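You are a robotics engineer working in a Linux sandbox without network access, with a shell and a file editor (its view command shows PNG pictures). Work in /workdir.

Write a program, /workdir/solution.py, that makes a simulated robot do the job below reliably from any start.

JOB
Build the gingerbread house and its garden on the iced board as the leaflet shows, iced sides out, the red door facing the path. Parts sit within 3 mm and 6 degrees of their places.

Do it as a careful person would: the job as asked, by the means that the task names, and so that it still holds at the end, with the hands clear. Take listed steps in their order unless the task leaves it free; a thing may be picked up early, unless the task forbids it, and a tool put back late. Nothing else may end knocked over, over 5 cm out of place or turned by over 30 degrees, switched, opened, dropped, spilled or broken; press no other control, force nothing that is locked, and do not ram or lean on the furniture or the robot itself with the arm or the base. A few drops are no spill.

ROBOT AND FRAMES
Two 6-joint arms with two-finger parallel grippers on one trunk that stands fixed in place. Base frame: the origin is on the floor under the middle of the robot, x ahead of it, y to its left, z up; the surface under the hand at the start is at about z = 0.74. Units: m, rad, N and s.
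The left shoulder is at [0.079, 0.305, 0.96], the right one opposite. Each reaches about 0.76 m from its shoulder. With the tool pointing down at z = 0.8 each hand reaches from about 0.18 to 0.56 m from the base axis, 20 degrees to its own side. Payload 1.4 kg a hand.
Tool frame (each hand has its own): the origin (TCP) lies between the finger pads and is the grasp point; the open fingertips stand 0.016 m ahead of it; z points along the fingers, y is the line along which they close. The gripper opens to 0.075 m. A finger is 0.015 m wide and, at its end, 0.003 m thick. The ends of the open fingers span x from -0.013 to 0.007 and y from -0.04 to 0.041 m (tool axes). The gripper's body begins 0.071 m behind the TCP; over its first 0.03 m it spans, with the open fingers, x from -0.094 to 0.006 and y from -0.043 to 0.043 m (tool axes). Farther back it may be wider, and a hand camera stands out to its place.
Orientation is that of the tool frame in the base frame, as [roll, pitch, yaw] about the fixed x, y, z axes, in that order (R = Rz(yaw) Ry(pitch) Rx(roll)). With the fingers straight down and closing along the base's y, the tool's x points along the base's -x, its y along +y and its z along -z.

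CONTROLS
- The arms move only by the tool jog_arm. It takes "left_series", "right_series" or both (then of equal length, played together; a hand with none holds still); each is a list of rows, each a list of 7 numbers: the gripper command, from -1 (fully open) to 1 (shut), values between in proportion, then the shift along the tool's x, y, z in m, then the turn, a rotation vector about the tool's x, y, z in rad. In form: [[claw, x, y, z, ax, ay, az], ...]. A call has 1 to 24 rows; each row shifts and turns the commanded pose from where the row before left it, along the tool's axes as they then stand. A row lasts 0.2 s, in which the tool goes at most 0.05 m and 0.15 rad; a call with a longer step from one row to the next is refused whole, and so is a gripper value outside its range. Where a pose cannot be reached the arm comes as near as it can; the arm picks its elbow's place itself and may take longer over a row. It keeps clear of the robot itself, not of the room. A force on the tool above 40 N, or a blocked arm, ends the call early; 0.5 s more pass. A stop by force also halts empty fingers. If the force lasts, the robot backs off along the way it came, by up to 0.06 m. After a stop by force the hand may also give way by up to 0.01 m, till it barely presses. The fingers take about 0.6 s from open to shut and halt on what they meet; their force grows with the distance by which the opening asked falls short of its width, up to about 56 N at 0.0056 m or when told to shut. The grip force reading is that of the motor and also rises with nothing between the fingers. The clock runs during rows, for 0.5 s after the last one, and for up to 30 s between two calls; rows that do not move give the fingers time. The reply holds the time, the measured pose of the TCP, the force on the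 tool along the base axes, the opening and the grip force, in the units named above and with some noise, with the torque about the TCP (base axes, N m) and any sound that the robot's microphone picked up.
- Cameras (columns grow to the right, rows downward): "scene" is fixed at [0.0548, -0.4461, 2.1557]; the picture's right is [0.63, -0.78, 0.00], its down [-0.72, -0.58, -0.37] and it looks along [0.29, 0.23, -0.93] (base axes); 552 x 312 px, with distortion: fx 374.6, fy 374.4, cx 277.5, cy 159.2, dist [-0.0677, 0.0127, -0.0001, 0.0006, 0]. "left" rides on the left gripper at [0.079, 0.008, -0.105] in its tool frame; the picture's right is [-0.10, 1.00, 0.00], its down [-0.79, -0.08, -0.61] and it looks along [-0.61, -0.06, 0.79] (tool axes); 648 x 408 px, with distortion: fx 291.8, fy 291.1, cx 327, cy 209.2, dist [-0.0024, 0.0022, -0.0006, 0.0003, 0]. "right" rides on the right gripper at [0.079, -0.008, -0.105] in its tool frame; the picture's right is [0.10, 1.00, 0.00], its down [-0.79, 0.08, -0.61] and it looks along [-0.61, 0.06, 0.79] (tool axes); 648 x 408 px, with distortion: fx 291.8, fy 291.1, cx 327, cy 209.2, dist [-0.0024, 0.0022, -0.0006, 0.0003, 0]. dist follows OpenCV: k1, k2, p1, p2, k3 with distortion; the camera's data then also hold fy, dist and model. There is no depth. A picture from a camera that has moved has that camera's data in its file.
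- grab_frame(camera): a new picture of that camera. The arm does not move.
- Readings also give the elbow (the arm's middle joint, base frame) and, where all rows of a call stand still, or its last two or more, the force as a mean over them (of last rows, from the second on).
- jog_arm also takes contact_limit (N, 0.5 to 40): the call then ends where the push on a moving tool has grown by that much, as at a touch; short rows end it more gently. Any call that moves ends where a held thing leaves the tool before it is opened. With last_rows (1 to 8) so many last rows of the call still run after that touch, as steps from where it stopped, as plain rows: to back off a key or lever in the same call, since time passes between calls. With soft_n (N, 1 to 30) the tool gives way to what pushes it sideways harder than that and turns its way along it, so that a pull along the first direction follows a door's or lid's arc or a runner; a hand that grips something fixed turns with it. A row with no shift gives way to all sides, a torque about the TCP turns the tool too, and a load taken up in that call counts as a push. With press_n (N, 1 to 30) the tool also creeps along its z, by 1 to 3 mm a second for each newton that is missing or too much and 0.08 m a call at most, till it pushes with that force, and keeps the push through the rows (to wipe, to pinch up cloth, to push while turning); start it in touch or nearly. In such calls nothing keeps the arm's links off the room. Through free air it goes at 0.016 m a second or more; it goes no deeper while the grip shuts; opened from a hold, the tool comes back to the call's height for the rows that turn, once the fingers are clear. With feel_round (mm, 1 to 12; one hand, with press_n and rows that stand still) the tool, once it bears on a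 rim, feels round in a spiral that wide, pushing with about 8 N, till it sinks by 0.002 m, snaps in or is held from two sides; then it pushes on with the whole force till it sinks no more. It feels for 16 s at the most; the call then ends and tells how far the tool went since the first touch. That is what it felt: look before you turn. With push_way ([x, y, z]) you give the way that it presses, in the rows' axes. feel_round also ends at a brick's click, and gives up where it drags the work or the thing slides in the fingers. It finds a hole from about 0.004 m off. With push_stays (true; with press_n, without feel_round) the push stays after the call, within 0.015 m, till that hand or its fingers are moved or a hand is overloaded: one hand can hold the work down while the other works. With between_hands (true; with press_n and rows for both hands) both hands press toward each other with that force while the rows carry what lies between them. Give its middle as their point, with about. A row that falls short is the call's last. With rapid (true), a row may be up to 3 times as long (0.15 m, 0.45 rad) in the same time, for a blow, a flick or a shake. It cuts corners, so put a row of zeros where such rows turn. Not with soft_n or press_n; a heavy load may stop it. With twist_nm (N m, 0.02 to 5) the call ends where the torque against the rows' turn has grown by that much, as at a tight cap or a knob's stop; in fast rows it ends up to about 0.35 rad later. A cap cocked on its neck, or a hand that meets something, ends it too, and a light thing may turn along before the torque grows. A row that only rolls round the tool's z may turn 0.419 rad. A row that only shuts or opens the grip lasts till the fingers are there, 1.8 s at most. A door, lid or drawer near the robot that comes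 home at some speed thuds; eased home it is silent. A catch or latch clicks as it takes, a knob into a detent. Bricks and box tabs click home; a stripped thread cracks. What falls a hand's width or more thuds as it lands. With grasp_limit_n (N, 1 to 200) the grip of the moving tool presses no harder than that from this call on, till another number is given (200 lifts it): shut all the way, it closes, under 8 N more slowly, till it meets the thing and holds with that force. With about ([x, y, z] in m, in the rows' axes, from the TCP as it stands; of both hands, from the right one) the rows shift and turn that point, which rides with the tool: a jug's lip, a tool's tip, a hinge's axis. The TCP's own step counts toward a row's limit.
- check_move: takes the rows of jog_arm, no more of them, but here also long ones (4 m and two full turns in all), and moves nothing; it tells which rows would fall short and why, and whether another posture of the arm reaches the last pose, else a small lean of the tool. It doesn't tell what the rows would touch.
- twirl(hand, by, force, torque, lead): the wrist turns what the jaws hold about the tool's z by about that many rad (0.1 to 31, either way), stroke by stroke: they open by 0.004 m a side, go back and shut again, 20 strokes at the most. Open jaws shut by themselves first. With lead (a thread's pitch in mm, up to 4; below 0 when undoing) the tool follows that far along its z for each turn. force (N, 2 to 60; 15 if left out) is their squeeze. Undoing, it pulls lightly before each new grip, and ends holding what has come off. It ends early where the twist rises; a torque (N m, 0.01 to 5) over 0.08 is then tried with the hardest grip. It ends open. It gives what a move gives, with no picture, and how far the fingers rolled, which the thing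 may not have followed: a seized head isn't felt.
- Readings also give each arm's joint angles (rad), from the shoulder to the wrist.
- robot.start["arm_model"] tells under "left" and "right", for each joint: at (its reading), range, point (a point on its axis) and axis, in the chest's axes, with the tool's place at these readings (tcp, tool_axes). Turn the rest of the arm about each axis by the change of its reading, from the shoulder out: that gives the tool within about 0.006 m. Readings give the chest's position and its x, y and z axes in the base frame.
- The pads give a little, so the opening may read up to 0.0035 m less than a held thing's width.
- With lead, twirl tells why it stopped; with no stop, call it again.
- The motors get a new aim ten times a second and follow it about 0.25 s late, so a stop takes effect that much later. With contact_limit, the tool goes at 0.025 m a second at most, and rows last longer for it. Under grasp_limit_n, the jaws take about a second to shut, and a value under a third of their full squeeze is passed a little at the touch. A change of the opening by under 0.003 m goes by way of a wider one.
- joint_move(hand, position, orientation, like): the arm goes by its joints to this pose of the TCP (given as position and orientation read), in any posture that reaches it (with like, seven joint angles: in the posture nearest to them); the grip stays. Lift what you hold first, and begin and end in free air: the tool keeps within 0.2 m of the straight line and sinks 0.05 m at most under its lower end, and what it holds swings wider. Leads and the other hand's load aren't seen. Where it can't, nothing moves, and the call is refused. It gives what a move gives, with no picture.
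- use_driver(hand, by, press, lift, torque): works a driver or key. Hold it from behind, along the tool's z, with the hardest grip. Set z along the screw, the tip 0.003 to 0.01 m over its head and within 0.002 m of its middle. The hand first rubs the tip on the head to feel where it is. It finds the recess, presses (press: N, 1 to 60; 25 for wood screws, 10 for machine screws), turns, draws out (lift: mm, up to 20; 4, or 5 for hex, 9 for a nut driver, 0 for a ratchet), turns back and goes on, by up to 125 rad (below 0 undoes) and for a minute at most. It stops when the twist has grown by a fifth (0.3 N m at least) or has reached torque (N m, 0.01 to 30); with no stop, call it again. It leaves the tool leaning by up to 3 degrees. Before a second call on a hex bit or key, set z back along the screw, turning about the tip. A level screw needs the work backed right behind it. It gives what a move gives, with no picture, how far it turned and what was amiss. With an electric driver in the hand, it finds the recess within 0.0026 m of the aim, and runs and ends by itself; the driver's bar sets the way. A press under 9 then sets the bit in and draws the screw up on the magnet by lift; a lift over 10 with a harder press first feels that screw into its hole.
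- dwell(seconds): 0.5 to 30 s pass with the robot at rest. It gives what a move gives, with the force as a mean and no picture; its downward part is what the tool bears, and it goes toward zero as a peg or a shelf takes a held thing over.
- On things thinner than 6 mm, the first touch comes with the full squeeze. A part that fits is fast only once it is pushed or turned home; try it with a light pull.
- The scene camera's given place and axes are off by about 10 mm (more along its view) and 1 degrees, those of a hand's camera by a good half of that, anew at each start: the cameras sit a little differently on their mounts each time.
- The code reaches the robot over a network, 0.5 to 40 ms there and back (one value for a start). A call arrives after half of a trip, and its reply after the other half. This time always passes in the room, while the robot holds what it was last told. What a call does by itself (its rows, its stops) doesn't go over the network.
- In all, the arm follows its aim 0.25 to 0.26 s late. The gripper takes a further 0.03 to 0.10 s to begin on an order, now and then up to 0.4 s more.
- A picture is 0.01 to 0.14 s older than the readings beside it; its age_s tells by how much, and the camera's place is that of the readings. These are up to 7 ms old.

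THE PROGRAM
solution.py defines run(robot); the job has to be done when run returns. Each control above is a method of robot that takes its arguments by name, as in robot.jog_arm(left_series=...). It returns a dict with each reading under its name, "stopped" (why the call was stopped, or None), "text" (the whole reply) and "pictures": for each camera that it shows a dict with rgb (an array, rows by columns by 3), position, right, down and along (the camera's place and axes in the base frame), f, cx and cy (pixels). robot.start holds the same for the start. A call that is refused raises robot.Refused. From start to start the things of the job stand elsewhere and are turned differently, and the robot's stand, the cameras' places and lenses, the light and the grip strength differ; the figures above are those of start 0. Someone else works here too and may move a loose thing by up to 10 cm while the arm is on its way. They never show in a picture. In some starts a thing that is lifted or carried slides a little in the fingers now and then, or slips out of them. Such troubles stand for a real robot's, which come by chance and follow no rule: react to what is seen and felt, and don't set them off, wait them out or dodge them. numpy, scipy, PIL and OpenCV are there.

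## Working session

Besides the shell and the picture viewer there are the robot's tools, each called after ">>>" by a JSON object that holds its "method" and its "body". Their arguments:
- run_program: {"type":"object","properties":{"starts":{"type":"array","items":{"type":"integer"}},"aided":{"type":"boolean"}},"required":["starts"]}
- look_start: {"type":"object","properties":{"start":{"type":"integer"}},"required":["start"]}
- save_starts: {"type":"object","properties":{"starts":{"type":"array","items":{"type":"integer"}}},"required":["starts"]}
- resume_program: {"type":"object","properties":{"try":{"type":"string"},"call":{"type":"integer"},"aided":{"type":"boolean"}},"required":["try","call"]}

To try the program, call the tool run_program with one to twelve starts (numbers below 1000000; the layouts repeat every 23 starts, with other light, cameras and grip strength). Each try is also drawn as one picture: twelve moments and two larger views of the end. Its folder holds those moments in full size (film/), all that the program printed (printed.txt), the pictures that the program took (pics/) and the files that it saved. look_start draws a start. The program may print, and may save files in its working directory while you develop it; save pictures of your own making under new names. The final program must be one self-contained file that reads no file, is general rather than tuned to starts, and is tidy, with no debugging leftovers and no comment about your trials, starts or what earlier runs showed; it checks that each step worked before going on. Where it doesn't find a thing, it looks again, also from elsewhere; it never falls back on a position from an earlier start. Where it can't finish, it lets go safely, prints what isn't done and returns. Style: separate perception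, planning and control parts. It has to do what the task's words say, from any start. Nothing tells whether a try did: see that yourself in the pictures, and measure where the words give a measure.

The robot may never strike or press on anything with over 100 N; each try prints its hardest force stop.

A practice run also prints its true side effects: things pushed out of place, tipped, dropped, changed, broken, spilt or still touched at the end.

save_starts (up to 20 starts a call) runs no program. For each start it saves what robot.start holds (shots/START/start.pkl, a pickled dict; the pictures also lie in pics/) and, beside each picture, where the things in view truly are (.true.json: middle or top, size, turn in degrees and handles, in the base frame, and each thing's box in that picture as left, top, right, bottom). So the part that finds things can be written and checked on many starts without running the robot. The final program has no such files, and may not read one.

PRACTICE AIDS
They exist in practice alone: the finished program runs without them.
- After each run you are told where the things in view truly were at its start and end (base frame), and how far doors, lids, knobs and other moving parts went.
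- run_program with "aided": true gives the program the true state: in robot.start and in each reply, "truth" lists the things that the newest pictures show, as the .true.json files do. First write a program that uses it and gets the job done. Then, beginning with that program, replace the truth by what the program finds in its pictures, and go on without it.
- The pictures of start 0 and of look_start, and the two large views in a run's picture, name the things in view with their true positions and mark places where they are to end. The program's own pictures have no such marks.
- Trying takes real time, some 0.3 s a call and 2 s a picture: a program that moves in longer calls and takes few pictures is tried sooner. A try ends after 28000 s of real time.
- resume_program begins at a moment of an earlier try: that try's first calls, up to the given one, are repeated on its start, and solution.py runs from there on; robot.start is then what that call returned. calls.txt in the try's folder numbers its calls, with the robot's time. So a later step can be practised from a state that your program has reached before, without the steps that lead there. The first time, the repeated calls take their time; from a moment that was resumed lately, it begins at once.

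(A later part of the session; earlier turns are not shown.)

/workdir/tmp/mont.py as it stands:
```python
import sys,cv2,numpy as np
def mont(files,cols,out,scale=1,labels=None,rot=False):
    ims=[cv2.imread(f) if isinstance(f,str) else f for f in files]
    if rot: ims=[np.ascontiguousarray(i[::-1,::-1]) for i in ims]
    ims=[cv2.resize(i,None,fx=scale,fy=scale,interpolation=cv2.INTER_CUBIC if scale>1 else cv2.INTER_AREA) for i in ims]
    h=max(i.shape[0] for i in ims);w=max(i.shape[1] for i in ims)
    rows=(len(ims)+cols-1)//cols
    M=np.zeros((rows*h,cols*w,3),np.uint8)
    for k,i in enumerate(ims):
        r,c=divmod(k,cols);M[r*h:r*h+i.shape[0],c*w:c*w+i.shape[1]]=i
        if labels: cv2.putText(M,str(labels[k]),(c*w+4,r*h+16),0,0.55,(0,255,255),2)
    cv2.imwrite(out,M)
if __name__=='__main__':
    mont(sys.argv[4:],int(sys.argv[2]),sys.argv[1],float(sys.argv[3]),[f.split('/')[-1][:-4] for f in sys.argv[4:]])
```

>>> {"method": "run_program", "body": {"starts": [137,138,139,140,141,142,143,144,145,146,147,148], "aided": false}}

```text
start 137: the program ran to its end; ended at 944 s after 589 calls; force stops 0; side effects: none; picture: runs/061_start137/film.png
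truly, at the start (base frame, m): gingerbread door gable middle [0.453, 0.333, 0.806], turned -78.0 degrees; gingerbread window gable middle [0.483, 0.194, 0.806], turned -78.0 degrees; gingerbread side wall middle [0.348, 0.31, 0.775], turned -78.0 degrees; gingerbread side wall middle [0.378, 0.171, 0.775], turned -78.0 degrees; gingerbread roof panel middle [0.401, 0.322, 0.79], turned -78.0 degrees; gingerbread roof panel middle [0.431, 0.183, 0.79], turned -78.0 degrees; peppermint stick middle [0.581, -0.426, 0.771], turned -24.0 degrees; tall gingerbread tree middle [0.568, -0.334, 0.791], turned -114.0 degrees; small gingerbread tree middle [0.537, -0.402, 0.781], turned -114.0 degrees; gingerbread fence middle [0.519, -0.31, 0.769], turned -114.0 degrees; gingerbread fence middle [0.487, -0.382, 0.769], turned -114.0 degrees; candy cane middle [0.46, -0.441, 0.784], turned -114.0 degrees; candy cane middle [0.506, -0.472, 0.784], turned -114.0 degrees; wall panel rack middle [0.416, 0.252, 0.749], turned -78.0 degrees; garden piece rack middle [0.534, -0.405, 0.755], turned -114.0 degrees
truly, at the end (base frame, m): gingerbread door gable middle [0.5, -0.1, 0.815], turned -89.0 degrees; gingerbread window gable middle [0.58, -0.1, 0.814], turned 90.0 degrees; gingerbread side wall middle [0.541, -0.141, 0.795], turned 1.0 degrees; gingerbread side wall middle [0.54, -0.057, 0.795], turned -180.0 degrees; gingerbread roof panel middle [0.54, -0.134, 0.845], turned 0.0 degrees; gingerbread roof panel middle [0.541, -0.065, 0.845], turned 180.0 degrees; peppermint stick middle [0.541, -0.1, 0.88], turned -94.0 degrees; tall gingerbread tree middle [0.46, -0.011, 0.799], turned -90.0 degrees; small gingerbread tree middle [0.46, -0.187, 0.789], turned -91.0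 degrees; gingerbread fence middle [0.413, -0.158, 0.777], turned -91.0 degrees; gingerbread fence middle [0.413, -0.041, 0.777], turned -90.0 degrees; candy cane middle [0.451, -0.055, 0.792], turned 89.0 degrees; candy cane middle [0.451, -0.145, 0.792], turned -91.0 degrees; wall panel rack middle [0.415, 0.252, 0.749], turned -78.0 degrees
The house and its garden are built.

start 138: the program ran to its end; ended at 1211 s after 704 calls; force stops 0; side effects: none; picture: runs/061_start138/film.png
truly, at the start (base frame, m): gingerbread door gable middle [0.61, 0.251, 0.806], turned -103.0 degrees; gingerbread window gable middle [0.579, 0.113, 0.806], turned -103.0 degrees; gingerbread side wall middle [0.504, 0.275, 0.775], turned -103.0 degrees; gingerbread side wall middle [0.473, 0.136, 0.775], turned -103.0 degrees; gingerbread roof panel middle [0.557, 0.263, 0.79], turned -103.0 degrees; gingerbread roof panel middle [0.526, 0.124, 0.79], turned -103.0 degrees; peppermint stick middle [0.432, -0.462, 0.771], turned -14.0 degrees; tall gingerbread tree middle [0.403, -0.374, 0.791], turned -104.0 degrees; small gingerbread tree middle [0.385, -0.446, 0.781], turned -104.0 degrees; gingerbread fence middle [0.351, -0.359, 0.769], turned -104.0 degrees; gingerbread fence middle [0.332, -0.434, 0.769], turned -104.0 degrees; candy cane middle [0.316, -0.497, 0.784], turned -104.0 degrees; candy cane middle [0.366, -0.52, 0.784], turned -104.0 degrees; garden piece rack middle [0.382, -0.449, 0.755], turned -104.0 degrees; iced house board middle [0.505, -0.15, 0.753], turned -90.0 degrees; wall panel rack middle [0.541, 0.194, 0.749], turned -103.0 degrees
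truly, at the end (base frame, m): gingerbread door gable middle [0.5, -0.15, 0.815], turned -90.0 degrees; gingerbread window gable middle [0.58, -0.15, 0.814], turned 90.0 degrees; gingerbread side wall middle [0.541, -0.192, 0.795], turned 0.0 degrees; gingerbread side wall middle [0.54, -0.108, 0.795], turned -180.0 degrees; gingerbread roof panel middle [0.541, -0.184, 0.845], turned 0.0 degrees; gingerbread roof panel middle [0.54, -0.116, 0.845], turned -180.0 degrees; peppermint stick middle [0.541, -0.15, 0.88], turned -90.0 degrees; tall gingerbread tree middle [0.46, -0.062, 0.799], turned -91.0 degrees; small gingerbread tree middle [0.46, -0.238, 0.789], turned -91.0 degrees; gingerbread fence middle [0.413, -0.093, 0.777], turned -90.0 degrees; gingerbread fence middle [0.413, -0.208, 0.777], turned -90.0 degrees; candy cane middle [0.451, -0.105, 0.792], turned 90.0 degrees; candy cane middle [0.451, -0.195, 0.792], turned -90.0 degrees; garden piece rack middle [0.386, -0.45, 0.755], turned -104.0 degrees
Trying again: the left arm cannot get there.
Trying again: the left arm cannot get there.
The house and its garden are built.

start 139: the program ran to its end; ended at 828 s after 323 calls; force stops 0; side effects: none; picture: runs/061_start139/film.png
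truly, at the start (base frame, m): gingerbread door gable middle [0.607, 0.392, 0.806], turned -76.0 degrees; gingerbread window gable middle [0.642, 0.254, 0.806], turned -76.0 degrees; gingerbread side wall middle [0.502, 0.365, 0.775], turned -76.0 degrees; gingerbread side wall middle [0.537, 0.228, 0.775], turned -76.0 degrees; gingerbread roof panel middle [0.554, 0.379, 0.79], turned -76.0 degrees; gingerbread roof panel middle [0.59, 0.241, 0.79], turned -76.0 degrees; peppermint stick middle [0.582, -0.381, 0.771], turned 4.0 degrees; tall gingerbread tree middle [0.527, -0.306, 0.791], turned -86.0 degrees; small gingerbread tree middle [0.532, -0.38, 0.781], turned -86.0 degrees; gingerbread fence middle [0.473, -0.308, 0.769], turned -86.0 degrees; gingerbread fence middle [0.478, -0.385, 0.769], turned -86.0 degrees; candy cane middle [0.482, -0.45, 0.784], turned -86.0 degrees; candy cane middle [0.537, -0.457, 0.784], turned -86.0 degrees; iced house board middle [0.505, -0.05, 0.753], turned -90.0 degrees; garden piece rack middle [0.53, -0.384, 0.755], turned -86.0 degrees; wall panel rack middle [0.572, 0.31, 0.749], turned -76.0 degrees
truly, at the end (base frame, m): gingerbread door gable middle [0.5, -0.05, 0.815], turned -90.0 degrees; gingerbread window gable middle [0.58, -0.05, 0.815], turned 90.0 degrees; gingerbread side wall middle [0.408, 0.366, 0.743], turned -66.0 degrees; gingerbread side wall middle [0.534, 0.234, 0.775], turned -76.0 degrees; gingerbread roof panel middle [0.55, 0.383, 0.79], turned -75.0 degrees; gingerbread roof panel middle [0.586, 0.248, 0.79], turned -75.0 degrees; peppermint stick middle [0.582, -0.381, 0.771], turned 4.0 degrees; tall gingerbread tree middle [0.527, -0.306, 0.791], turned -86.0 degrees; small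 gingerbread tree middle [0.532, -0.38, 0.781], turned -86.0 degrees; gingerbread fence middle [0.473, -0.308, 0.769], turned -86.0 degrees; gingerbread fence middle [0.478, -0.385, 0.769], turned -86.0 degrees; candy cane middle [0.482, -0.45, 0.784], turned -86.0 degrees; candy cane middle [0.537, -0.457, 0.784], turned -86.0 degrees
Trying again: a piece has slipped out of the fingers.
Trying again: no way to bring the left wall to its place.
Trying again: no way to bring the left wall to its place.
Trying again: no way to bring the left wall to its place.
Trying again: no way to bring the left wall to its place.
Trying again: the left arm cannot get there.
Trying again: no way to bring the left wall to its place.
Trying again: the left hand does not get round the wall.
Trying again: no way to bring the left wall to its place.
Trying again: no way to bring the left wall to its place.
Trying again: no way to bring the left wall to its place.
Trying again: no way to bring the left wall to its place.
Not done: left wall, right wall, left roof, right roof, ridge, left cane, right cane, left tree, right tree, left fence, right fence.

start 140: the program ran to its end; ended at 979 s after 599 calls; force stops 0; side effects: none; picture: runs/061_start140/film.png
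truly, at the start (base frame, m): gingerbread door gable middle [0.514, 0.335, 0.806], turned -79.0 degrees; gingerbread window gable middle [0.542, 0.195, 0.806], turned -79.0 degrees; gingerbread side wall middle [0.408, 0.313, 0.775], turned -79.0 degrees; gingerbread side wall middle [0.436, 0.174, 0.775], turned -79.0 degrees; gingerbread roof panel middle [0.461, 0.324, 0.79], turned -79.0 degrees; gingerbread roof panel middle [0.489, 0.185, 0.79], turned -79.0 degrees; peppermint stick middle [0.53, -0.442, 0.771], turned -8.0 degrees; tall gingerbread tree middle [0.49, -0.358, 0.791], turned -98.0 degrees; small gingerbread tree middle [0.481, -0.432, 0.781], turned -98.0 degrees; gingerbread fence middle [0.437, -0.349, 0.769], turned -98.0 degrees; gingerbread fence middle [0.427, -0.427, 0.769], turned -98.0 degrees; candy cane middle [0.418, -0.491, 0.784], turned -98.0 degrees; candy cane middle [0.47, -0.508, 0.784], turned -98.0 degrees; wall panel rack middle [0.475, 0.254, 0.749], turned -79.0 degrees; garden piece rack middle [0.478, -0.435, 0.755], turned -98.0 degrees; iced house board middle [0.505, -0.1, 0.753], turned -90.0 degrees
truly, at the end (base frame, m): gingerbread door gable middle [0.5, -0.1, 0.815], turned -90.0 degrees; gingerbread window gable middle [0.58, -0.101, 0.814], turned 90.0 degrees; gingerbread side wall middle [0.54, -0.058, 0.795], turned 180.0 degrees; gingerbread side wall middle [0.539, -0.142, 0.795], turned 0.0 degrees; gingerbread roof panel middle [0.541, -0.066, 0.845], turned 179.0 degrees; gingerbread roof panel middle [0.539, -0.134, 0.845], turned -1.0 degrees; peppermint stick middle [0.54, -0.1, 0.88], turned -91.0 degrees; tall gingerbread tree middle [0.46, -0.011, 0.799], turned -90.0 degrees; small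 gingerbread tree middle [0.46, -0.187, 0.789], turned -91.0 degrees; gingerbread fence middle [0.413, -0.043, 0.777], turned -90.0 degrees; gingerbread fence middle [0.413, -0.157, 0.777], turned -90.0 degrees; candy cane middle [0.451, -0.055, 0.792], turned 89.0 degrees; candy cane middle [0.451, -0.145, 0.792], turned -89.0 degrees; garden piece rack middle [0.48, -0.436, 0.755], turned -97.0 degrees; wall panel rack middle [0.475, 0.254, 0.749], turned -79.0 degrees
The house and its garden are built.

start 141: the program ran to its end; ended at 1288 s after 763 calls; force stops 0; side effects: none; picture: runs/061_start141/film.png
truly, at the start (base frame, m): gingerbread door gable middle [0.532, 0.384, 0.806], turned -108.0 degrees; gingerbread window gable middle [0.487, 0.25, 0.806], turned -108.0 degrees; gingerbread side wall middle [0.43, 0.419, 0.775], turned -108.0 degrees; gingerbread side wall middle [0.385, 0.284, 0.775], turned -108.0 degrees; gingerbread roof panel middle [0.481, 0.401, 0.79], turned -108.0 degrees; gingerbread roof panel middle [0.436, 0.267, 0.79], turned -108.0 degrees; peppermint stick middle [0.619, -0.291, 0.771], turned 17.0 degrees; tall gingerbread tree middle [0.548, -0.232, 0.791], turned -73.0 degrees; small gingerbread tree middle [0.57, -0.302, 0.781], turned -73.0 degrees; gingerbread fence middle [0.496, -0.246, 0.769], turned -73.0 degrees; gingerbread fence middle [0.519, -0.32, 0.769], turned -73.0 degrees; candy cane middle [0.538, -0.382, 0.784], turned -73.0 degrees; candy cane middle [0.593, -0.376, 0.784], turned -73.0 degrees; wall panel rack middle [0.459, 0.334, 0.749], turned -108.0 degrees; garden piece rack middle [0.569, -0.307, 0.755], turned -73.0 degrees
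truly, at the end (base frame, m): gingerbread door gable middle [0.55, 0.0, 0.814], turned -90.0 degrees; gingerbread window gable middle [0.63, 0.001, 0.814], turned 90.0 degrees; gingerbread side wall middle [0.59, -0.041, 0.795], turned 0.0 degrees; gingerbread side wall middle [0.589, 0.042, 0.795], turned -180.0 degrees; gingerbread roof panel middle [0.59, -0.034, 0.845], turned 0.0 degrees; gingerbread roof panel middle [0.59, 0.035, 0.845], turned -180.0 degrees; peppermint stick middle [0.591, 0.001, 0.88], turned -90.0 degrees; tall gingerbread tree middle [0.51, 0.088, 0.799], turned -89.0 degrees; small gingerbread tree middle [0.51, -0.088, 0.789], turned -90.0 degrees; gingerbread fence middle [0.463, 0.058, 0.777], turned -90.0 degrees; gingerbread fence middle [0.463, -0.058, 0.777], turned -90.0 degrees; candy cane middle [0.501, 0.045, 0.792], turned 89.0 degrees; candy cane middle [0.501, -0.045, 0.792], turned -91.0 degrees; wall panel rack middle [0.459, 0.334, 0.749], turned -108.0 degrees
The house and its garden are built.

start 142: the program ran to its end; ended at 1201 s after 715 calls; force stops 0; side effects: none; picture: runs/061_start142/film.png
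truly, at the start (base frame, m): gingerbread door gable middle [0.609, 0.23, 0.806], turned -96.0 degrees; gingerbread window gable middle [0.594, 0.089, 0.806], turned -96.0 degrees; gingerbread side wall middle [0.502, 0.242, 0.775], turned -96.0 degrees; gingerbread side wall middle [0.486, 0.1, 0.775], turned -96.0 degrees; gingerbread roof panel middle [0.556, 0.236, 0.79], turned -96.0 degrees; gingerbread roof panel middle [0.54, 0.094, 0.79], turned -96.0 degrees; peppermint stick middle [0.418, -0.443, 0.771], turned 21.0 degrees; tall gingerbread tree middle [0.343, -0.388, 0.791], turned -69.0 degrees; small gingerbread tree middle [0.37, -0.457, 0.781], turned -69.0 degrees; gingerbread fence middle [0.292, -0.406, 0.769], turned -69.0 degrees; gingerbread fence middle [0.321, -0.479, 0.769], turned -69.0 degrees; candy cane middle [0.344, -0.539, 0.784], turned -69.0 degrees; candy cane middle [0.398, -0.529, 0.784], turned -69.0 degrees; garden piece rack middle [0.37, -0.462, 0.755], turned -69.0 degrees; iced house board middle [0.505, -0.15, 0.753], turned -90.0 degrees; wall panel rack middle [0.548, 0.165, 0.749], turned -96.0 degrees
truly, at the end (base frame, m): gingerbread door gable middle [0.5, -0.149, 0.814], turned -90.0 degrees; gingerbread window gable middle [0.58, -0.15, 0.814], turned 90.0 degrees; gingerbread side wall middle [0.541, -0.191, 0.795], turned 0.0 degrees; gingerbread side wall middle [0.54, -0.108, 0.795], turned -180.0 degrees; gingerbread roof panel middle [0.541, -0.184, 0.845], turned 0.0 degrees; gingerbread roof panel middle [0.541, -0.115, 0.845], turned 180.0 degrees; peppermint stick middle [0.541, -0.15, 0.88], turned -90.0 degrees; tall gingerbread tree middle [0.46, -0.062, 0.799], turned -90.0 degrees; small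 gingerbread tree middle [0.46, -0.239, 0.789], turned -91.0 degrees; gingerbread fence middle [0.413, -0.093, 0.777], turned -90.0 degrees; gingerbread fence middle [0.413, -0.209, 0.777], turned -90.0 degrees; candy cane middle [0.451, -0.195, 0.792], turned -89.0 degrees; candy cane middle [0.452, -0.105, 0.792], turned 86.0 degrees; garden piece rack middle [0.37, -0.462, 0.755], turned -69.0 degrees
The house and its garden are built.

start 143: the program ran to its end; ended at 1375 s after 448 calls; force stops 0; side effects: gb wall broken; picture: runs/061_start143/film.png
truly, at the start (base frame, m): gingerbread door gable middle [0.537, 0.451, 0.806], turned -62.0 degrees; gingerbread window gable middle [0.603, 0.325, 0.806], turned -62.0 degrees; gingerbread side wall middle [0.442, 0.401, 0.775], turned -62.0 degrees; gingerbread side wall middle [0.508, 0.275, 0.775], turned -62.0 degrees; gingerbread roof panel middle [0.49, 0.426, 0.79], turned -62.0 degrees; gingerbread roof panel middle [0.556, 0.3, 0.79], turned -62.0 degrees; peppermint stick middle [0.601, -0.332, 0.771], turned -11.0 degrees; tall gingerbread tree middle [0.568, -0.246, 0.791], turned -101.0 degrees; small gingerbread tree middle [0.553, -0.318, 0.781], turned -101.0 degrees; gingerbread fence middle [0.515, -0.233, 0.769], turned -101.0 degrees; gingerbread fence middle [0.5, -0.31, 0.769], turned -101.0 degrees; candy cane middle [0.487, -0.373, 0.784], turned -101.0 degrees; candy cane middle [0.538, -0.394, 0.784], turned -101.0 degrees; wall panel rack middle [0.523, 0.363, 0.749], turned -62.0 degrees; garden piece rack middle [0.55, -0.322, 0.755], turned -101.0 degrees
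truly, at the end (base frame, m): gingerbread door gable middle [0.5, 0.001, 0.815], turned -90.0 degrees; gingerbread window gable middle [0.58, 0.0, 0.815], turned 90.0 degrees; gingerbread side wall middle [-7.779, 3.846, -60.0], turned -83.0 degrees; gingerbread side wall middle [0.508, 0.275, 0.775], turned -62.0 degrees; gingerbread roof panel middle [0.49, 0.426, 0.79], turned -62.0 degrees; gingerbread roof panel middle [0.556, 0.3, 0.79], turned -62.0 degrees; peppermint stick middle [0.601, -0.332, 0.771], turned -11.0 degrees; tall gingerbread tree middle [0.568, -0.246, 0.791], turned -101.0 degrees; small gingerbread tree middle [0.553, -0.318, 0.781], turned -101.0 degrees; gingerbread fence middle [0.515, -0.233, 0.769], turned -101.0 degrees; gingerbread fence middle [0.5, -0.31, 0.769], turned -101.0 degrees; candy cane middle [0.487, -0.373, 0.784], turned -101.0 degrees; candy cane middle [0.538, -0.394, 0.784], turned -101.0 degrees
Trying again: a piece has slipped out of the fingers.
Trying again: no way to bring the left wall to its place.
Trying again: the left hand missed the wall.
Trying again: the left hand missed the wall.
Trying again: the right hand missed the wall.
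Trying again: the right hand missed the wall.
Trying again: the left hand missed the wall.
Trying again: the left hand missed the wall.
Trying again: no way to bring the left wall to its place.
Trying again: no way to bring the left wall to its place.
Trying again: the left hand missed the wall.
Trying again: the left hand missed the wall.
Not done: left wall, right wall, left roof, right roof, ridge, left cane, right cane, left tree, right tree, left fence, right fence.

start 144: the program ran to its end; ended at 1258 s after 730 calls; force stops 0; side effects: none; picture: runs/061_start144/film.png
truly, at the start (base frame, m): gingerbread door gable middle [0.592, 0.418, 0.806], turned -70.0 degrees; gingerbread window gable middle [0.641, 0.285, 0.806], turned -70.0 degrees; gingerbread side wall middle [0.491, 0.381, 0.775], turned -70.0 degrees; gingerbread side wall middle [0.54, 0.248, 0.775], turned -70.0 degrees; gingerbread roof panel middle [0.542, 0.4, 0.79], turned -70.0 degrees; gingerbread roof panel middle [0.591, 0.267, 0.79], turned -70.0 degrees; peppermint stick middle [0.548, -0.343, 0.771], turned -26.0 degrees; tall gingerbread tree middle [0.537, -0.251, 0.791], turned -116.0 degrees; small gingerbread tree middle [0.504, -0.318, 0.781], turned -116.0 degrees; gingerbread fence middle [0.489, -0.226, 0.769], turned -116.0 degrees; gingerbread fence middle [0.455, -0.296, 0.769], turned -116.0 degrees; candy cane middle [0.427, -0.355, 0.784], turned -116.0 degrees; candy cane middle [0.471, -0.387, 0.784], turned -116.0 degrees; wall panel rack middle [0.566, 0.333, 0.749], turned -70.0 degrees; garden piece rack middle [0.501, -0.321, 0.755], turned -116.0 degrees
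truly, at the end (base frame, m): gingerbread door gable middle [0.5, -0.001, 0.814], turned -90.0 degrees; gingerbread window gable middle [0.58, -0.001, 0.814], turned 90.0 degrees; gingerbread side wall middle [0.541, -0.043, 0.795], turned 0.0 degrees; gingerbread side wall middle [0.541, 0.042, 0.795], turned 180.0 degrees; gingerbread roof panel middle [0.541, 0.034, 0.845], turned -180.0 degrees; gingerbread roof panel middle [0.539, -0.035, 0.845], turned 0.0 degrees; peppermint stick middle [0.54, -0.001, 0.88], turned 90.0 degrees; tall gingerbread tree middle [0.46, 0.088, 0.799], turned -89.0 degrees; small gingerbread tree middle [0.46, -0.088, 0.789], turned -91.0 degrees; gingerbread fence middle [0.413, -0.057, 0.777], turned -90.0 degrees; gingerbread fence middle [0.413, 0.058, 0.777], turned -90.0 degrees; candy cane middle [0.451, 0.045, 0.792], turned 89.0 degrees; candy cane middle [0.451, -0.045, 0.792], turned -91.0 degrees; garden piece rack middle [0.502, -0.321, 0.755], turned -116.0 degrees
The house and its garden are built.

start 145: the program ran to its end; ended at 1252 s after 738 calls; force stops 0; side effects: none; picture: runs/061_start145/film.png
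truly, at the start (base frame, m): gingerbread door gable middle [0.632, 0.411, 0.806], turned -116.0 degrees; gingerbread window gable middle [0.57, 0.283, 0.806], turned -116.0 degrees; gingerbread side wall middle [0.535, 0.458, 0.775], turned -116.0 degrees; gingerbread side wall middle [0.473, 0.331, 0.775], turned -116.0 degrees; gingerbread roof panel middle [0.584, 0.435, 0.79], turned -116.0 degrees; gingerbread roof panel middle [0.522, 0.307, 0.79], turned -116.0 degrees; peppermint stick middle [0.498, -0.231, 0.771], turned 24.0 degrees; tall gingerbread tree middle [0.421, -0.179, 0.791], turned -66.0 degrees; small gingerbread tree middle [0.451, -0.247, 0.781], turned -66.0 degrees; gingerbread fence middle [0.371, -0.199, 0.769], turned -66.0 degrees; gingerbread fence middle [0.402, -0.271, 0.769], turned -66.0 degrees; candy cane middle [0.428, -0.33, 0.784], turned -66.0 degrees; candy cane middle [0.481, -0.318, 0.784], turned -66.0 degrees; garden piece rack middle [0.45, -0.252, 0.755], turned -66.0 degrees; iced house board middle [0.555, 0.05, 0.753], turned -90.0 degrees; wall panel rack middle [0.553, 0.371, 0.749], turned -116.0 degrees
truly, at the end (base frame, m): gingerbread door gable middle [0.55, 0.05, 0.815], turned -90.0 degrees; gingerbread window gable middle [0.63, 0.05, 0.814], turned 90.0 degrees; gingerbread side wall middle [0.589, 0.007, 0.795], turned 0.0 degrees; gingerbread side wall middle [0.59, 0.091, 0.795], turned 180.0 degrees; gingerbread roof panel middle [0.591, 0.016, 0.845], turned 0.0 degrees; gingerbread roof panel middle [0.59, 0.084, 0.845], turned 180.0 degrees; peppermint stick middle [0.59, 0.05, 0.88], turned 90.0 degrees; tall gingerbread tree middle [0.51, 0.139, 0.799], turned -90.0 degrees; small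 gingerbread tree middle [0.51, -0.038, 0.789], turned -91.0 degrees; gingerbread fence middle [0.463, 0.108, 0.777], turned -90.0 degrees; gingerbread fence middle [0.463, -0.008, 0.777], turned -90.0 degrees; candy cane middle [0.502, 0.095, 0.792], turned 88.0 degrees; candy cane middle [0.501, 0.005, 0.792], turned -91.0 degrees; garden piece rack middle [0.45, -0.252, 0.755], turned -66.0 degrees
The house and its garden are built.

start 146: the program ran to its end; ended at 775 s after 243 calls; force stops 0; side effects: none; picture: runs/061_start146/film.png
truly, at the start (base frame, m): gingerbread door gable middle [0.497, 0.427, 0.806], turned -85.0 degrees; gingerbread window gable middle [0.51, 0.286, 0.806], turned -85.0 degrees; gingerbread side wall middle [0.389, 0.417, 0.775], turned -85.0 degrees; gingerbread side wall middle [0.402, 0.276, 0.775], turned -85.0 degrees; gingerbread roof panel middle [0.443, 0.422, 0.79], turned -85.0 degrees; gingerbread roof panel middle [0.456, 0.281, 0.79], turned -85.0 degrees; peppermint stick middle [0.476, -0.328, 0.771], turned 4.0 degrees; tall gingerbread tree middle [0.421, -0.254, 0.791], turned -86.0 degrees; small gingerbread tree middle [0.426, -0.327, 0.781], turned -86.0 degrees; gingerbread fence middle [0.367, -0.255, 0.769], turned -86.0 degrees; gingerbread fence middle [0.372, -0.333, 0.769], turned -86.0 degrees; candy cane middle [0.377, -0.398, 0.784], turned -86.0 degrees; candy cane middle [0.432, -0.404, 0.784], turned -86.0 degrees; garden piece rack middle [0.424, -0.332, 0.755], turned -86.0 degrees; wall panel rack middle [0.45, 0.351, 0.749], turned -85.0 degrees; iced house board middle [0.505, 0.0, 0.753], turned -90.0 degrees
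truly, at the end (base frame, m): gingerbread door gable middle [0.5, 0.001, 0.815], turned -90.0 degrees; gingerbread window gable middle [0.58, -0.001, 0.815], turned 90.0 degrees; gingerbread side wall middle [0.336, 0.419, 0.743], turned -83.0 degrees; gingerbread side wall middle [0.402, 0.276, 0.775], turned -85.0 degrees; gingerbread roof panel middle [0.443, 0.422, 0.79], turned -85.0 degrees; gingerbread roof panel middle [0.456, 0.281, 0.79], turned -85.0 degrees; peppermint stick middle [0.476, -0.328, 0.771], turned 4.0 degrees; tall gingerbread tree middle [0.421, -0.254, 0.791], turned -86.0 degrees; small gingerbread tree middle [0.426, -0.327, 0.781], turned -86.0 degrees; gingerbread fence middle [0.367, -0.255, 0.769], turned -86.0 degrees; gingerbread fence middle [0.372, -0.333, 0.769], turned -86.0 degrees; candy cane middle [0.377, -0.398, 0.784], turned -86.0 degrees; candy cane middle [0.432, -0.404, 0.784], turned -86.0 degrees; garden piece rack middle [0.424, -0.332, 0.755], turned -86.0 degrees; wall panel rack middle [0.45, 0.351, 0.749], turned -85.0 degrees
Trying again: a piece has slipped out of the fingers.
Trying again: no way to bring the left wall to its place.
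Trying again: no way to bring the left wall to its place.
Trying again: no way to bring the left wall to its place.
Trying again: no way to bring the left wall to its place.
Trying again: no way to bring the left wall to its place.
Trying again: no way to bring the left wall to its place.
Trying again: no way to bring the left wall to its place.
Trying again: no way to bring the left wall to its place.
Trying again: no way to bring the left wall to its place.
Trying again: no way to bring the left wall to its place.
Trying again: no way to bring the left wall to its place.
Not done: left wall, right wall, left roof, right roof, ridge, left cane, right cane, left tree, right tree, left fence, right fence.

start 147: the program ran to its end; ended at 1174 s after 720 calls; force stops 0; side effects: none; picture: runs/061_start147/film.png
truly, at the start (base frame, m): gingerbread door gable middle [0.639, 0.426, 0.806], turned -80.0 degrees; gingerbread window gable middle [0.663, 0.286, 0.806], turned -80.0 degrees; gingerbread side wall middle [0.532, 0.407, 0.775], turned -80.0 degrees; gingerbread side wall middle [0.557, 0.268, 0.775], turned -80.0 degrees; gingerbread roof panel middle [0.586, 0.417, 0.79], turned -80.0 degrees; gingerbread roof panel middle [0.61, 0.277, 0.79], turned -80.0 degrees; peppermint stick middle [0.534, -0.298, 0.771], turned 14.0 degrees; tall gingerbread tree middle [0.467, -0.234, 0.791], turned -76.0 degrees; small gingerbread tree middle [0.484, -0.306, 0.781], turned -76.0 degrees; gingerbread fence middle [0.414, -0.245, 0.769], turned -76.0 degrees; gingerbread fence middle [0.432, -0.321, 0.769], turned -76.0 degrees; candy cane middle [0.447, -0.384, 0.784], turned -76.0 degrees; candy cane middle [0.502, -0.381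, 0.784], turned -76.0 degrees; iced house board middle [0.505, 0.0, 0.753], turned -90.0 degrees; garden piece rack middle [0.483, -0.31, 0.755], turned -76.0 degrees
truly, at the end (base frame, m): gingerbread door gable middle [0.5, 0.0, 0.815], turned -91.0 degrees; gingerbread window gable middle [0.58, -0.001, 0.814], turned 89.0 degrees; gingerbread side wall middle [0.541, 0.041, 0.795], turned 180.0 degrees; gingerbread side wall middle [0.54, -0.043, 0.795], turned 0.0 degrees; gingerbread roof panel middle [0.54, 0.034, 0.845], turned 180.0 degrees; gingerbread roof panel middle [0.539, -0.035, 0.845], turned 0.0 degrees; peppermint stick middle [0.54, -0.001, 0.88], turned 90.0 degrees; tall gingerbread tree middle [0.46, 0.088, 0.799], turned -89.0 degrees; small gingerbread tree middle [0.46, -0.087, 0.789], turned -91.0 degrees; gingerbread fence middle [0.413, 0.058, 0.777], turned -89.0 degrees; gingerbread fence middle [0.413, -0.059, 0.777], turned -91.0 degrees; candy cane middle [0.451, 0.045, 0.792], turned 89.0 degrees; candy cane middle [0.451, -0.045, 0.792], turned -91.0 degrees; garden piece rack middle [0.482, -0.311, 0.755], turned -77.0 degrees
Trying again: the right arm cannot get there.
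The house and its garden are built.

start 148: the program ran to its end; ended at 1455 s after 839 calls; force stops 0; side effects: none; picture: runs/061_start148/film.png
truly, at the start (base frame, m): gingerbread door gable middle [0.653, 0.336, 0.806], turned -102.0 degrees; gingerbread window gable middle [0.623, 0.197, 0.806], turned -102.0 degrees; gingerbread side wall middle [0.547, 0.359, 0.775], turned -102.0 degrees; gingerbread side wall middle [0.517, 0.22, 0.775], turned -102.0 degrees; gingerbread roof panel middle [0.6, 0.347, 0.79], turned -102.0 degrees; gingerbread roof panel middle [0.57, 0.209, 0.79], turned -102.0 degrees; peppermint stick middle [0.438, -0.349, 0.771], turned -4.0 degrees; tall gingerbread tree middle [0.393, -0.268, 0.791], turned -94.0 degrees; small gingerbread tree middle [0.389, -0.342, 0.781], turned -94.0 degrees; gingerbread fence middle [0.34, -0.262, 0.769], turned -94.0 degrees; gingerbread fence middle [0.335, -0.34, 0.769], turned -94.0 degrees; candy cane middle [0.33, -0.405, 0.784], turned -94.0 degrees; candy cane middle [0.384, -0.419, 0.784], turned -94.0 degrees; garden piece rack middle [0.386, -0.346, 0.755], turned -94.0 degrees; iced house board middle [0.505, -0.05, 0.753], turned -90.0 degrees; wall panel rack middle [0.585, 0.278, 0.749], turned -102.0 degrees
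truly, at the end (base frame, m): gingerbread door gable middle [0.5, -0.051, 0.814], turned -90.0 degrees; gingerbread window gable middle [0.58, -0.051, 0.814], turned 90.0 degrees; gingerbread side wall middle [0.541, -0.009, 0.795], turned 180.0 degrees; gingerbread side wall middle [0.54, -0.093, 0.795], turned 0.0 degrees; gingerbread roof panel middle [0.54, -0.085, 0.845], turned 0.0 degrees; gingerbread roof panel middle [0.54, -0.016, 0.845], turned 180.0 degrees; peppermint stick middle [0.54, -0.051, 0.88], turned 90.0 degrees; tall gingerbread tree middle [0.46, 0.037, 0.799], turned -90.0 degrees; small gingerbread tree middle [0.46, -0.137, 0.789], turned -91.0 degrees; gingerbread fence middle [0.413, 0.008, 0.777], turned -89.0 degrees; gingerbread fence middle [0.413, -0.108, 0.777], turned -90.0 degrees; candy cane middle [0.451, -0.005, 0.792], turned 90.0 degrees; candy cane middle [0.45, -0.095, 0.792], turned -90.0 degrees; garden piece rack middle [0.385, -0.346, 0.755], turned -94.0 degrees
Trying again: the left hand does not get round the door gable.
Trying again: the left hand does not get round the door gable.
The house and its garden are built.
```

```bash
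cd /workdir; for s in 139 143 146; do ls runs/061_start$s; ls runs/061_start$s/pics | wc -l; done; head -c 1500 runs/061_start146/calls.txt; cat dev/calls.py dev/mont.py dev/pic.py
```

```text
calls.txt
film
film.png
pics
printed.txt
solution.py
200
calls.txt
film
film.png
pics
printed.txt
solution.py
290
calls.txt
film
film.png
pics
printed.txt
solution.py
174
1 12.3 s jog_arm
2 12.4 s grab_frame
3 14.9 s jog_arm
4 14.9 s grab_frame
5 17.6 s jog_arm
6 21.7 s jog_arm
7 21.7 s grab_frame
8 25.2 s jog_arm
9 25.3 s grab_frame
10 27.9 s jog_arm
11 33.3 s jog_arm
12 34.7 s jog_arm
13 35.8 s jog_arm
14 35.8 s grab_frame
15 37.5 s jog_arm
16 37.6 s grab_frame
17 38.9 s jog_arm
18 40.0 s jog_arm
19 41.7 s jog_arm
20 41.7 s grab_frame
21 43.0 s jog_arm
22 44.1 s jog_arm
23 45.3 s jog_arm
24 46.4 s jog_arm
25 47.7 s jog_arm
26 49.0 s jog_arm
27 50.4 s jog_arm
28 51.7 s jog_arm
29 58.1 s jog_arm
30 62.2 s jog_arm
31 68.3 s jog_arm
32 69.0 s jog_arm
33 69.0 s grab_frame
34 70.5 s jog_arm
35 71.7 s jog_arm
36 76.4 s jog_arm
37 76.4 s grab_frame
38 76.5 s grab_frame
39 77.8 s jog_arm
40 78.9 s jog_arm
41 80.7 s jog_arm
42 80.7 s grab_frame
43 80.7 s grab_frame
44 84.3 s jog_arm
45 85.4 s jog_arm
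46 86.5 s jog_arm
47 87.7 s jog_arm
48 88.8 s jog_arm
49 90.9 s jog_arm
50 95.8 s jog_arm
51 100.7 s jog_arm
52 101.9 s jog_arm
53 101.9 s grab_frame
54 101.9 s grab_frame
55 104.4 s jog_arm
56 104.4 s grab_frame
57 104.4 s grab_frame
58 106.6 s jog_arm
59 106.7 s grab_frame
60 106.7 s grab_frame
61 108.3 s jog_arm
62 110.0 s jog_arm
63 110.0 s grab_frame
64 110.0 s grab_frame
65 111.6 s jog_arm
66 113.3 s jog_arm
67 113.4 s grab_frame
68 113.4 s grab_frame
69 114.8 s jog_arm
70 116.9 s jog_arm
71 116.9 s grab_frame
72 116.9 s grab_frame
73 123.8 s jog_arm
74 129.2 s jog_arm
75 130.1 s jog_arm
76 131.6 s jog_arm
77 132.7 s jog_arm
78 132.8 s grab_frame
79"""calls.py RUN c0 c1 : per call, commanded and measured shift of the tool (mm), force, opening"""
import sys,pickle,zlib,glob,numpy as np
from scipy.spatial.transform import Rotation as Ro
L=pickle.loads(zlib.decompress(open(sorted(glob.glob('/workdir/runs/%s*'%sys.argv[1]))[0]+'/log.pkl','rb').read()))
c0,c1=int(sys.argv[2]),int(sys.argv[3]);prev=L['start'];cmd={};I=lambda v:' '.join('%d'%round(x) for x in v)
for h in('left','right'): cmd[h]=(np.array(prev[h+'_position']),Ro.from_euler('xyz',prev[h+'_orientation']))
for i,(n,kw,k) in enumerate(L['log']):
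    c=i+1+L['call0']
    if n=='joint_move':
        cmd[kw['hand']]=(np.array(kw['position']),Ro.from_euler('xyz',kw['orientation']))
        if c0<=c<=c1: print(c,'SYNC',I(np.array(kw['position'])*1e3),'->',I(np.array(k[kw['hand']+'_position'])*1e3))
        prev=k;continue
    if n!='jog_arm':
        if c0<=c<=c1: print(c,'pic',kw['camera'][0],end='; ')
        continue
    h='left' if 'left_series' in kw else 'right';p,R=cmd[h]
    for r in kw[h+'_series']: p=p+R.apply(r[1:4]);R=R*Ro.from_rotvec(r[4:])
    m=np.array(k[h+'_position']);cmd[h]=(m,Ro.from_euler('xyz',k[h+'_orientation'])) if k['stopped'] else (p,R)
    if c0<=c<=c1: print(c,h[0],'n%d'%len(kw[h+'_series']),'at',I(m*1e3),'by',I((m-prev[h+'_position'])*1e3),'lag',I((p-m)*1e3),'F',I(k[h+'_force']),'w%.1f/%.1f'%(k[h+'_grip_width']*1e3,k[h+'_finger_force']))
    prev=k
"""mont.py RUN cols scale name... : montage of a run's pictures -> tmp/a.png"""
import sys,glob,cv2,numpy as np
run,cols,sc=sys.argv[1],int(sys.argv[2]),float(sys.argv[3])
ims=[]
for n in sys.argv[4:]:
    for f in sorted(glob.glob('/workdir/runs/%s/pics/%s_*.png'%(run,n.zfill(3)))):
        im=cv2.resize(cv2.imread(f),(int(648*sc),int(408*sc)),interpolation=cv2.INTER_CUBIC if sc>1 else cv2.INTER_AREA)
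        cv2.putText(im,f.split('/')[-1][:-4],(4,16),0,0.5,(0,255,255),1);ims.append(im)
while len(ims)%cols: ims.append(ims[0]*0)
cv2.imwrite('/workdir/tmp/a.png',np.vstack([np.hstack(ims[i:i+cols]) for i in range(0,len(ims),cols)]))
"""pic.py RUN cols scale call[:cam][:x0,y0,x1,y1] ... -> tmp/a.png ; calls are hook call numbers"""
import os
if os.path.exists("/workdir/tmp/a.png"): os.remove("/workdir/tmp/a.png")
import sys,glob,json,cv2,numpy as np,re
sys.path.insert(0,'/workdir/tmp')
from mont import mont
import pickle,zlib
def pics_of(run):
    d=sorted(glob.glob('/workdir/runs/%s*'%run))[0]
    L=pickle.loads(zlib.decompress(open(d+'/log.pkl','rb').read()))
    fs=[f for f in sorted(glob.glob(d+'/pics/*.png'),key=lambda f:int(f.split('/')[-1].split('_')[0])) if not f.split('/')[-1].startswith('000_')]
    calls=[(i+1+L['call0'],kw['camera']) for i,(n,kw,k) in enumerate(L['log']) if n=='grab_frame']
    fs=fs[len(fs)-len(calls):] if calls else []
    P={c:f for (c,cam),f in zip(calls,fs)}
    for (c,cam),f in zip(calls,fs): assert cam in f,(c,cam,f)
    return d,L,P
if __name__=='__main__':
    d,L,P=pics_of(sys.argv[1]);ims=[];lab=[]
    for a in sys.argv[4:]:
        p=a.split(':');f=P[int(p[0])];I=cv2.imread(f)
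        if 'scene' not in f: I=np.ascontiguousarray(I[::-1,::-1])
        if len(p)>1: x0,y0,x1,y1=map(int,p[1].split(','));I=I[y0:y1,x0:x1]
        ims.append(I);lab.append(p[0]+f.split('_')[-1][0])
    mont(ims,int(sys.argv[2]),'/workdir/tmp/a.png',float(sys.argv[3]),lab)
```

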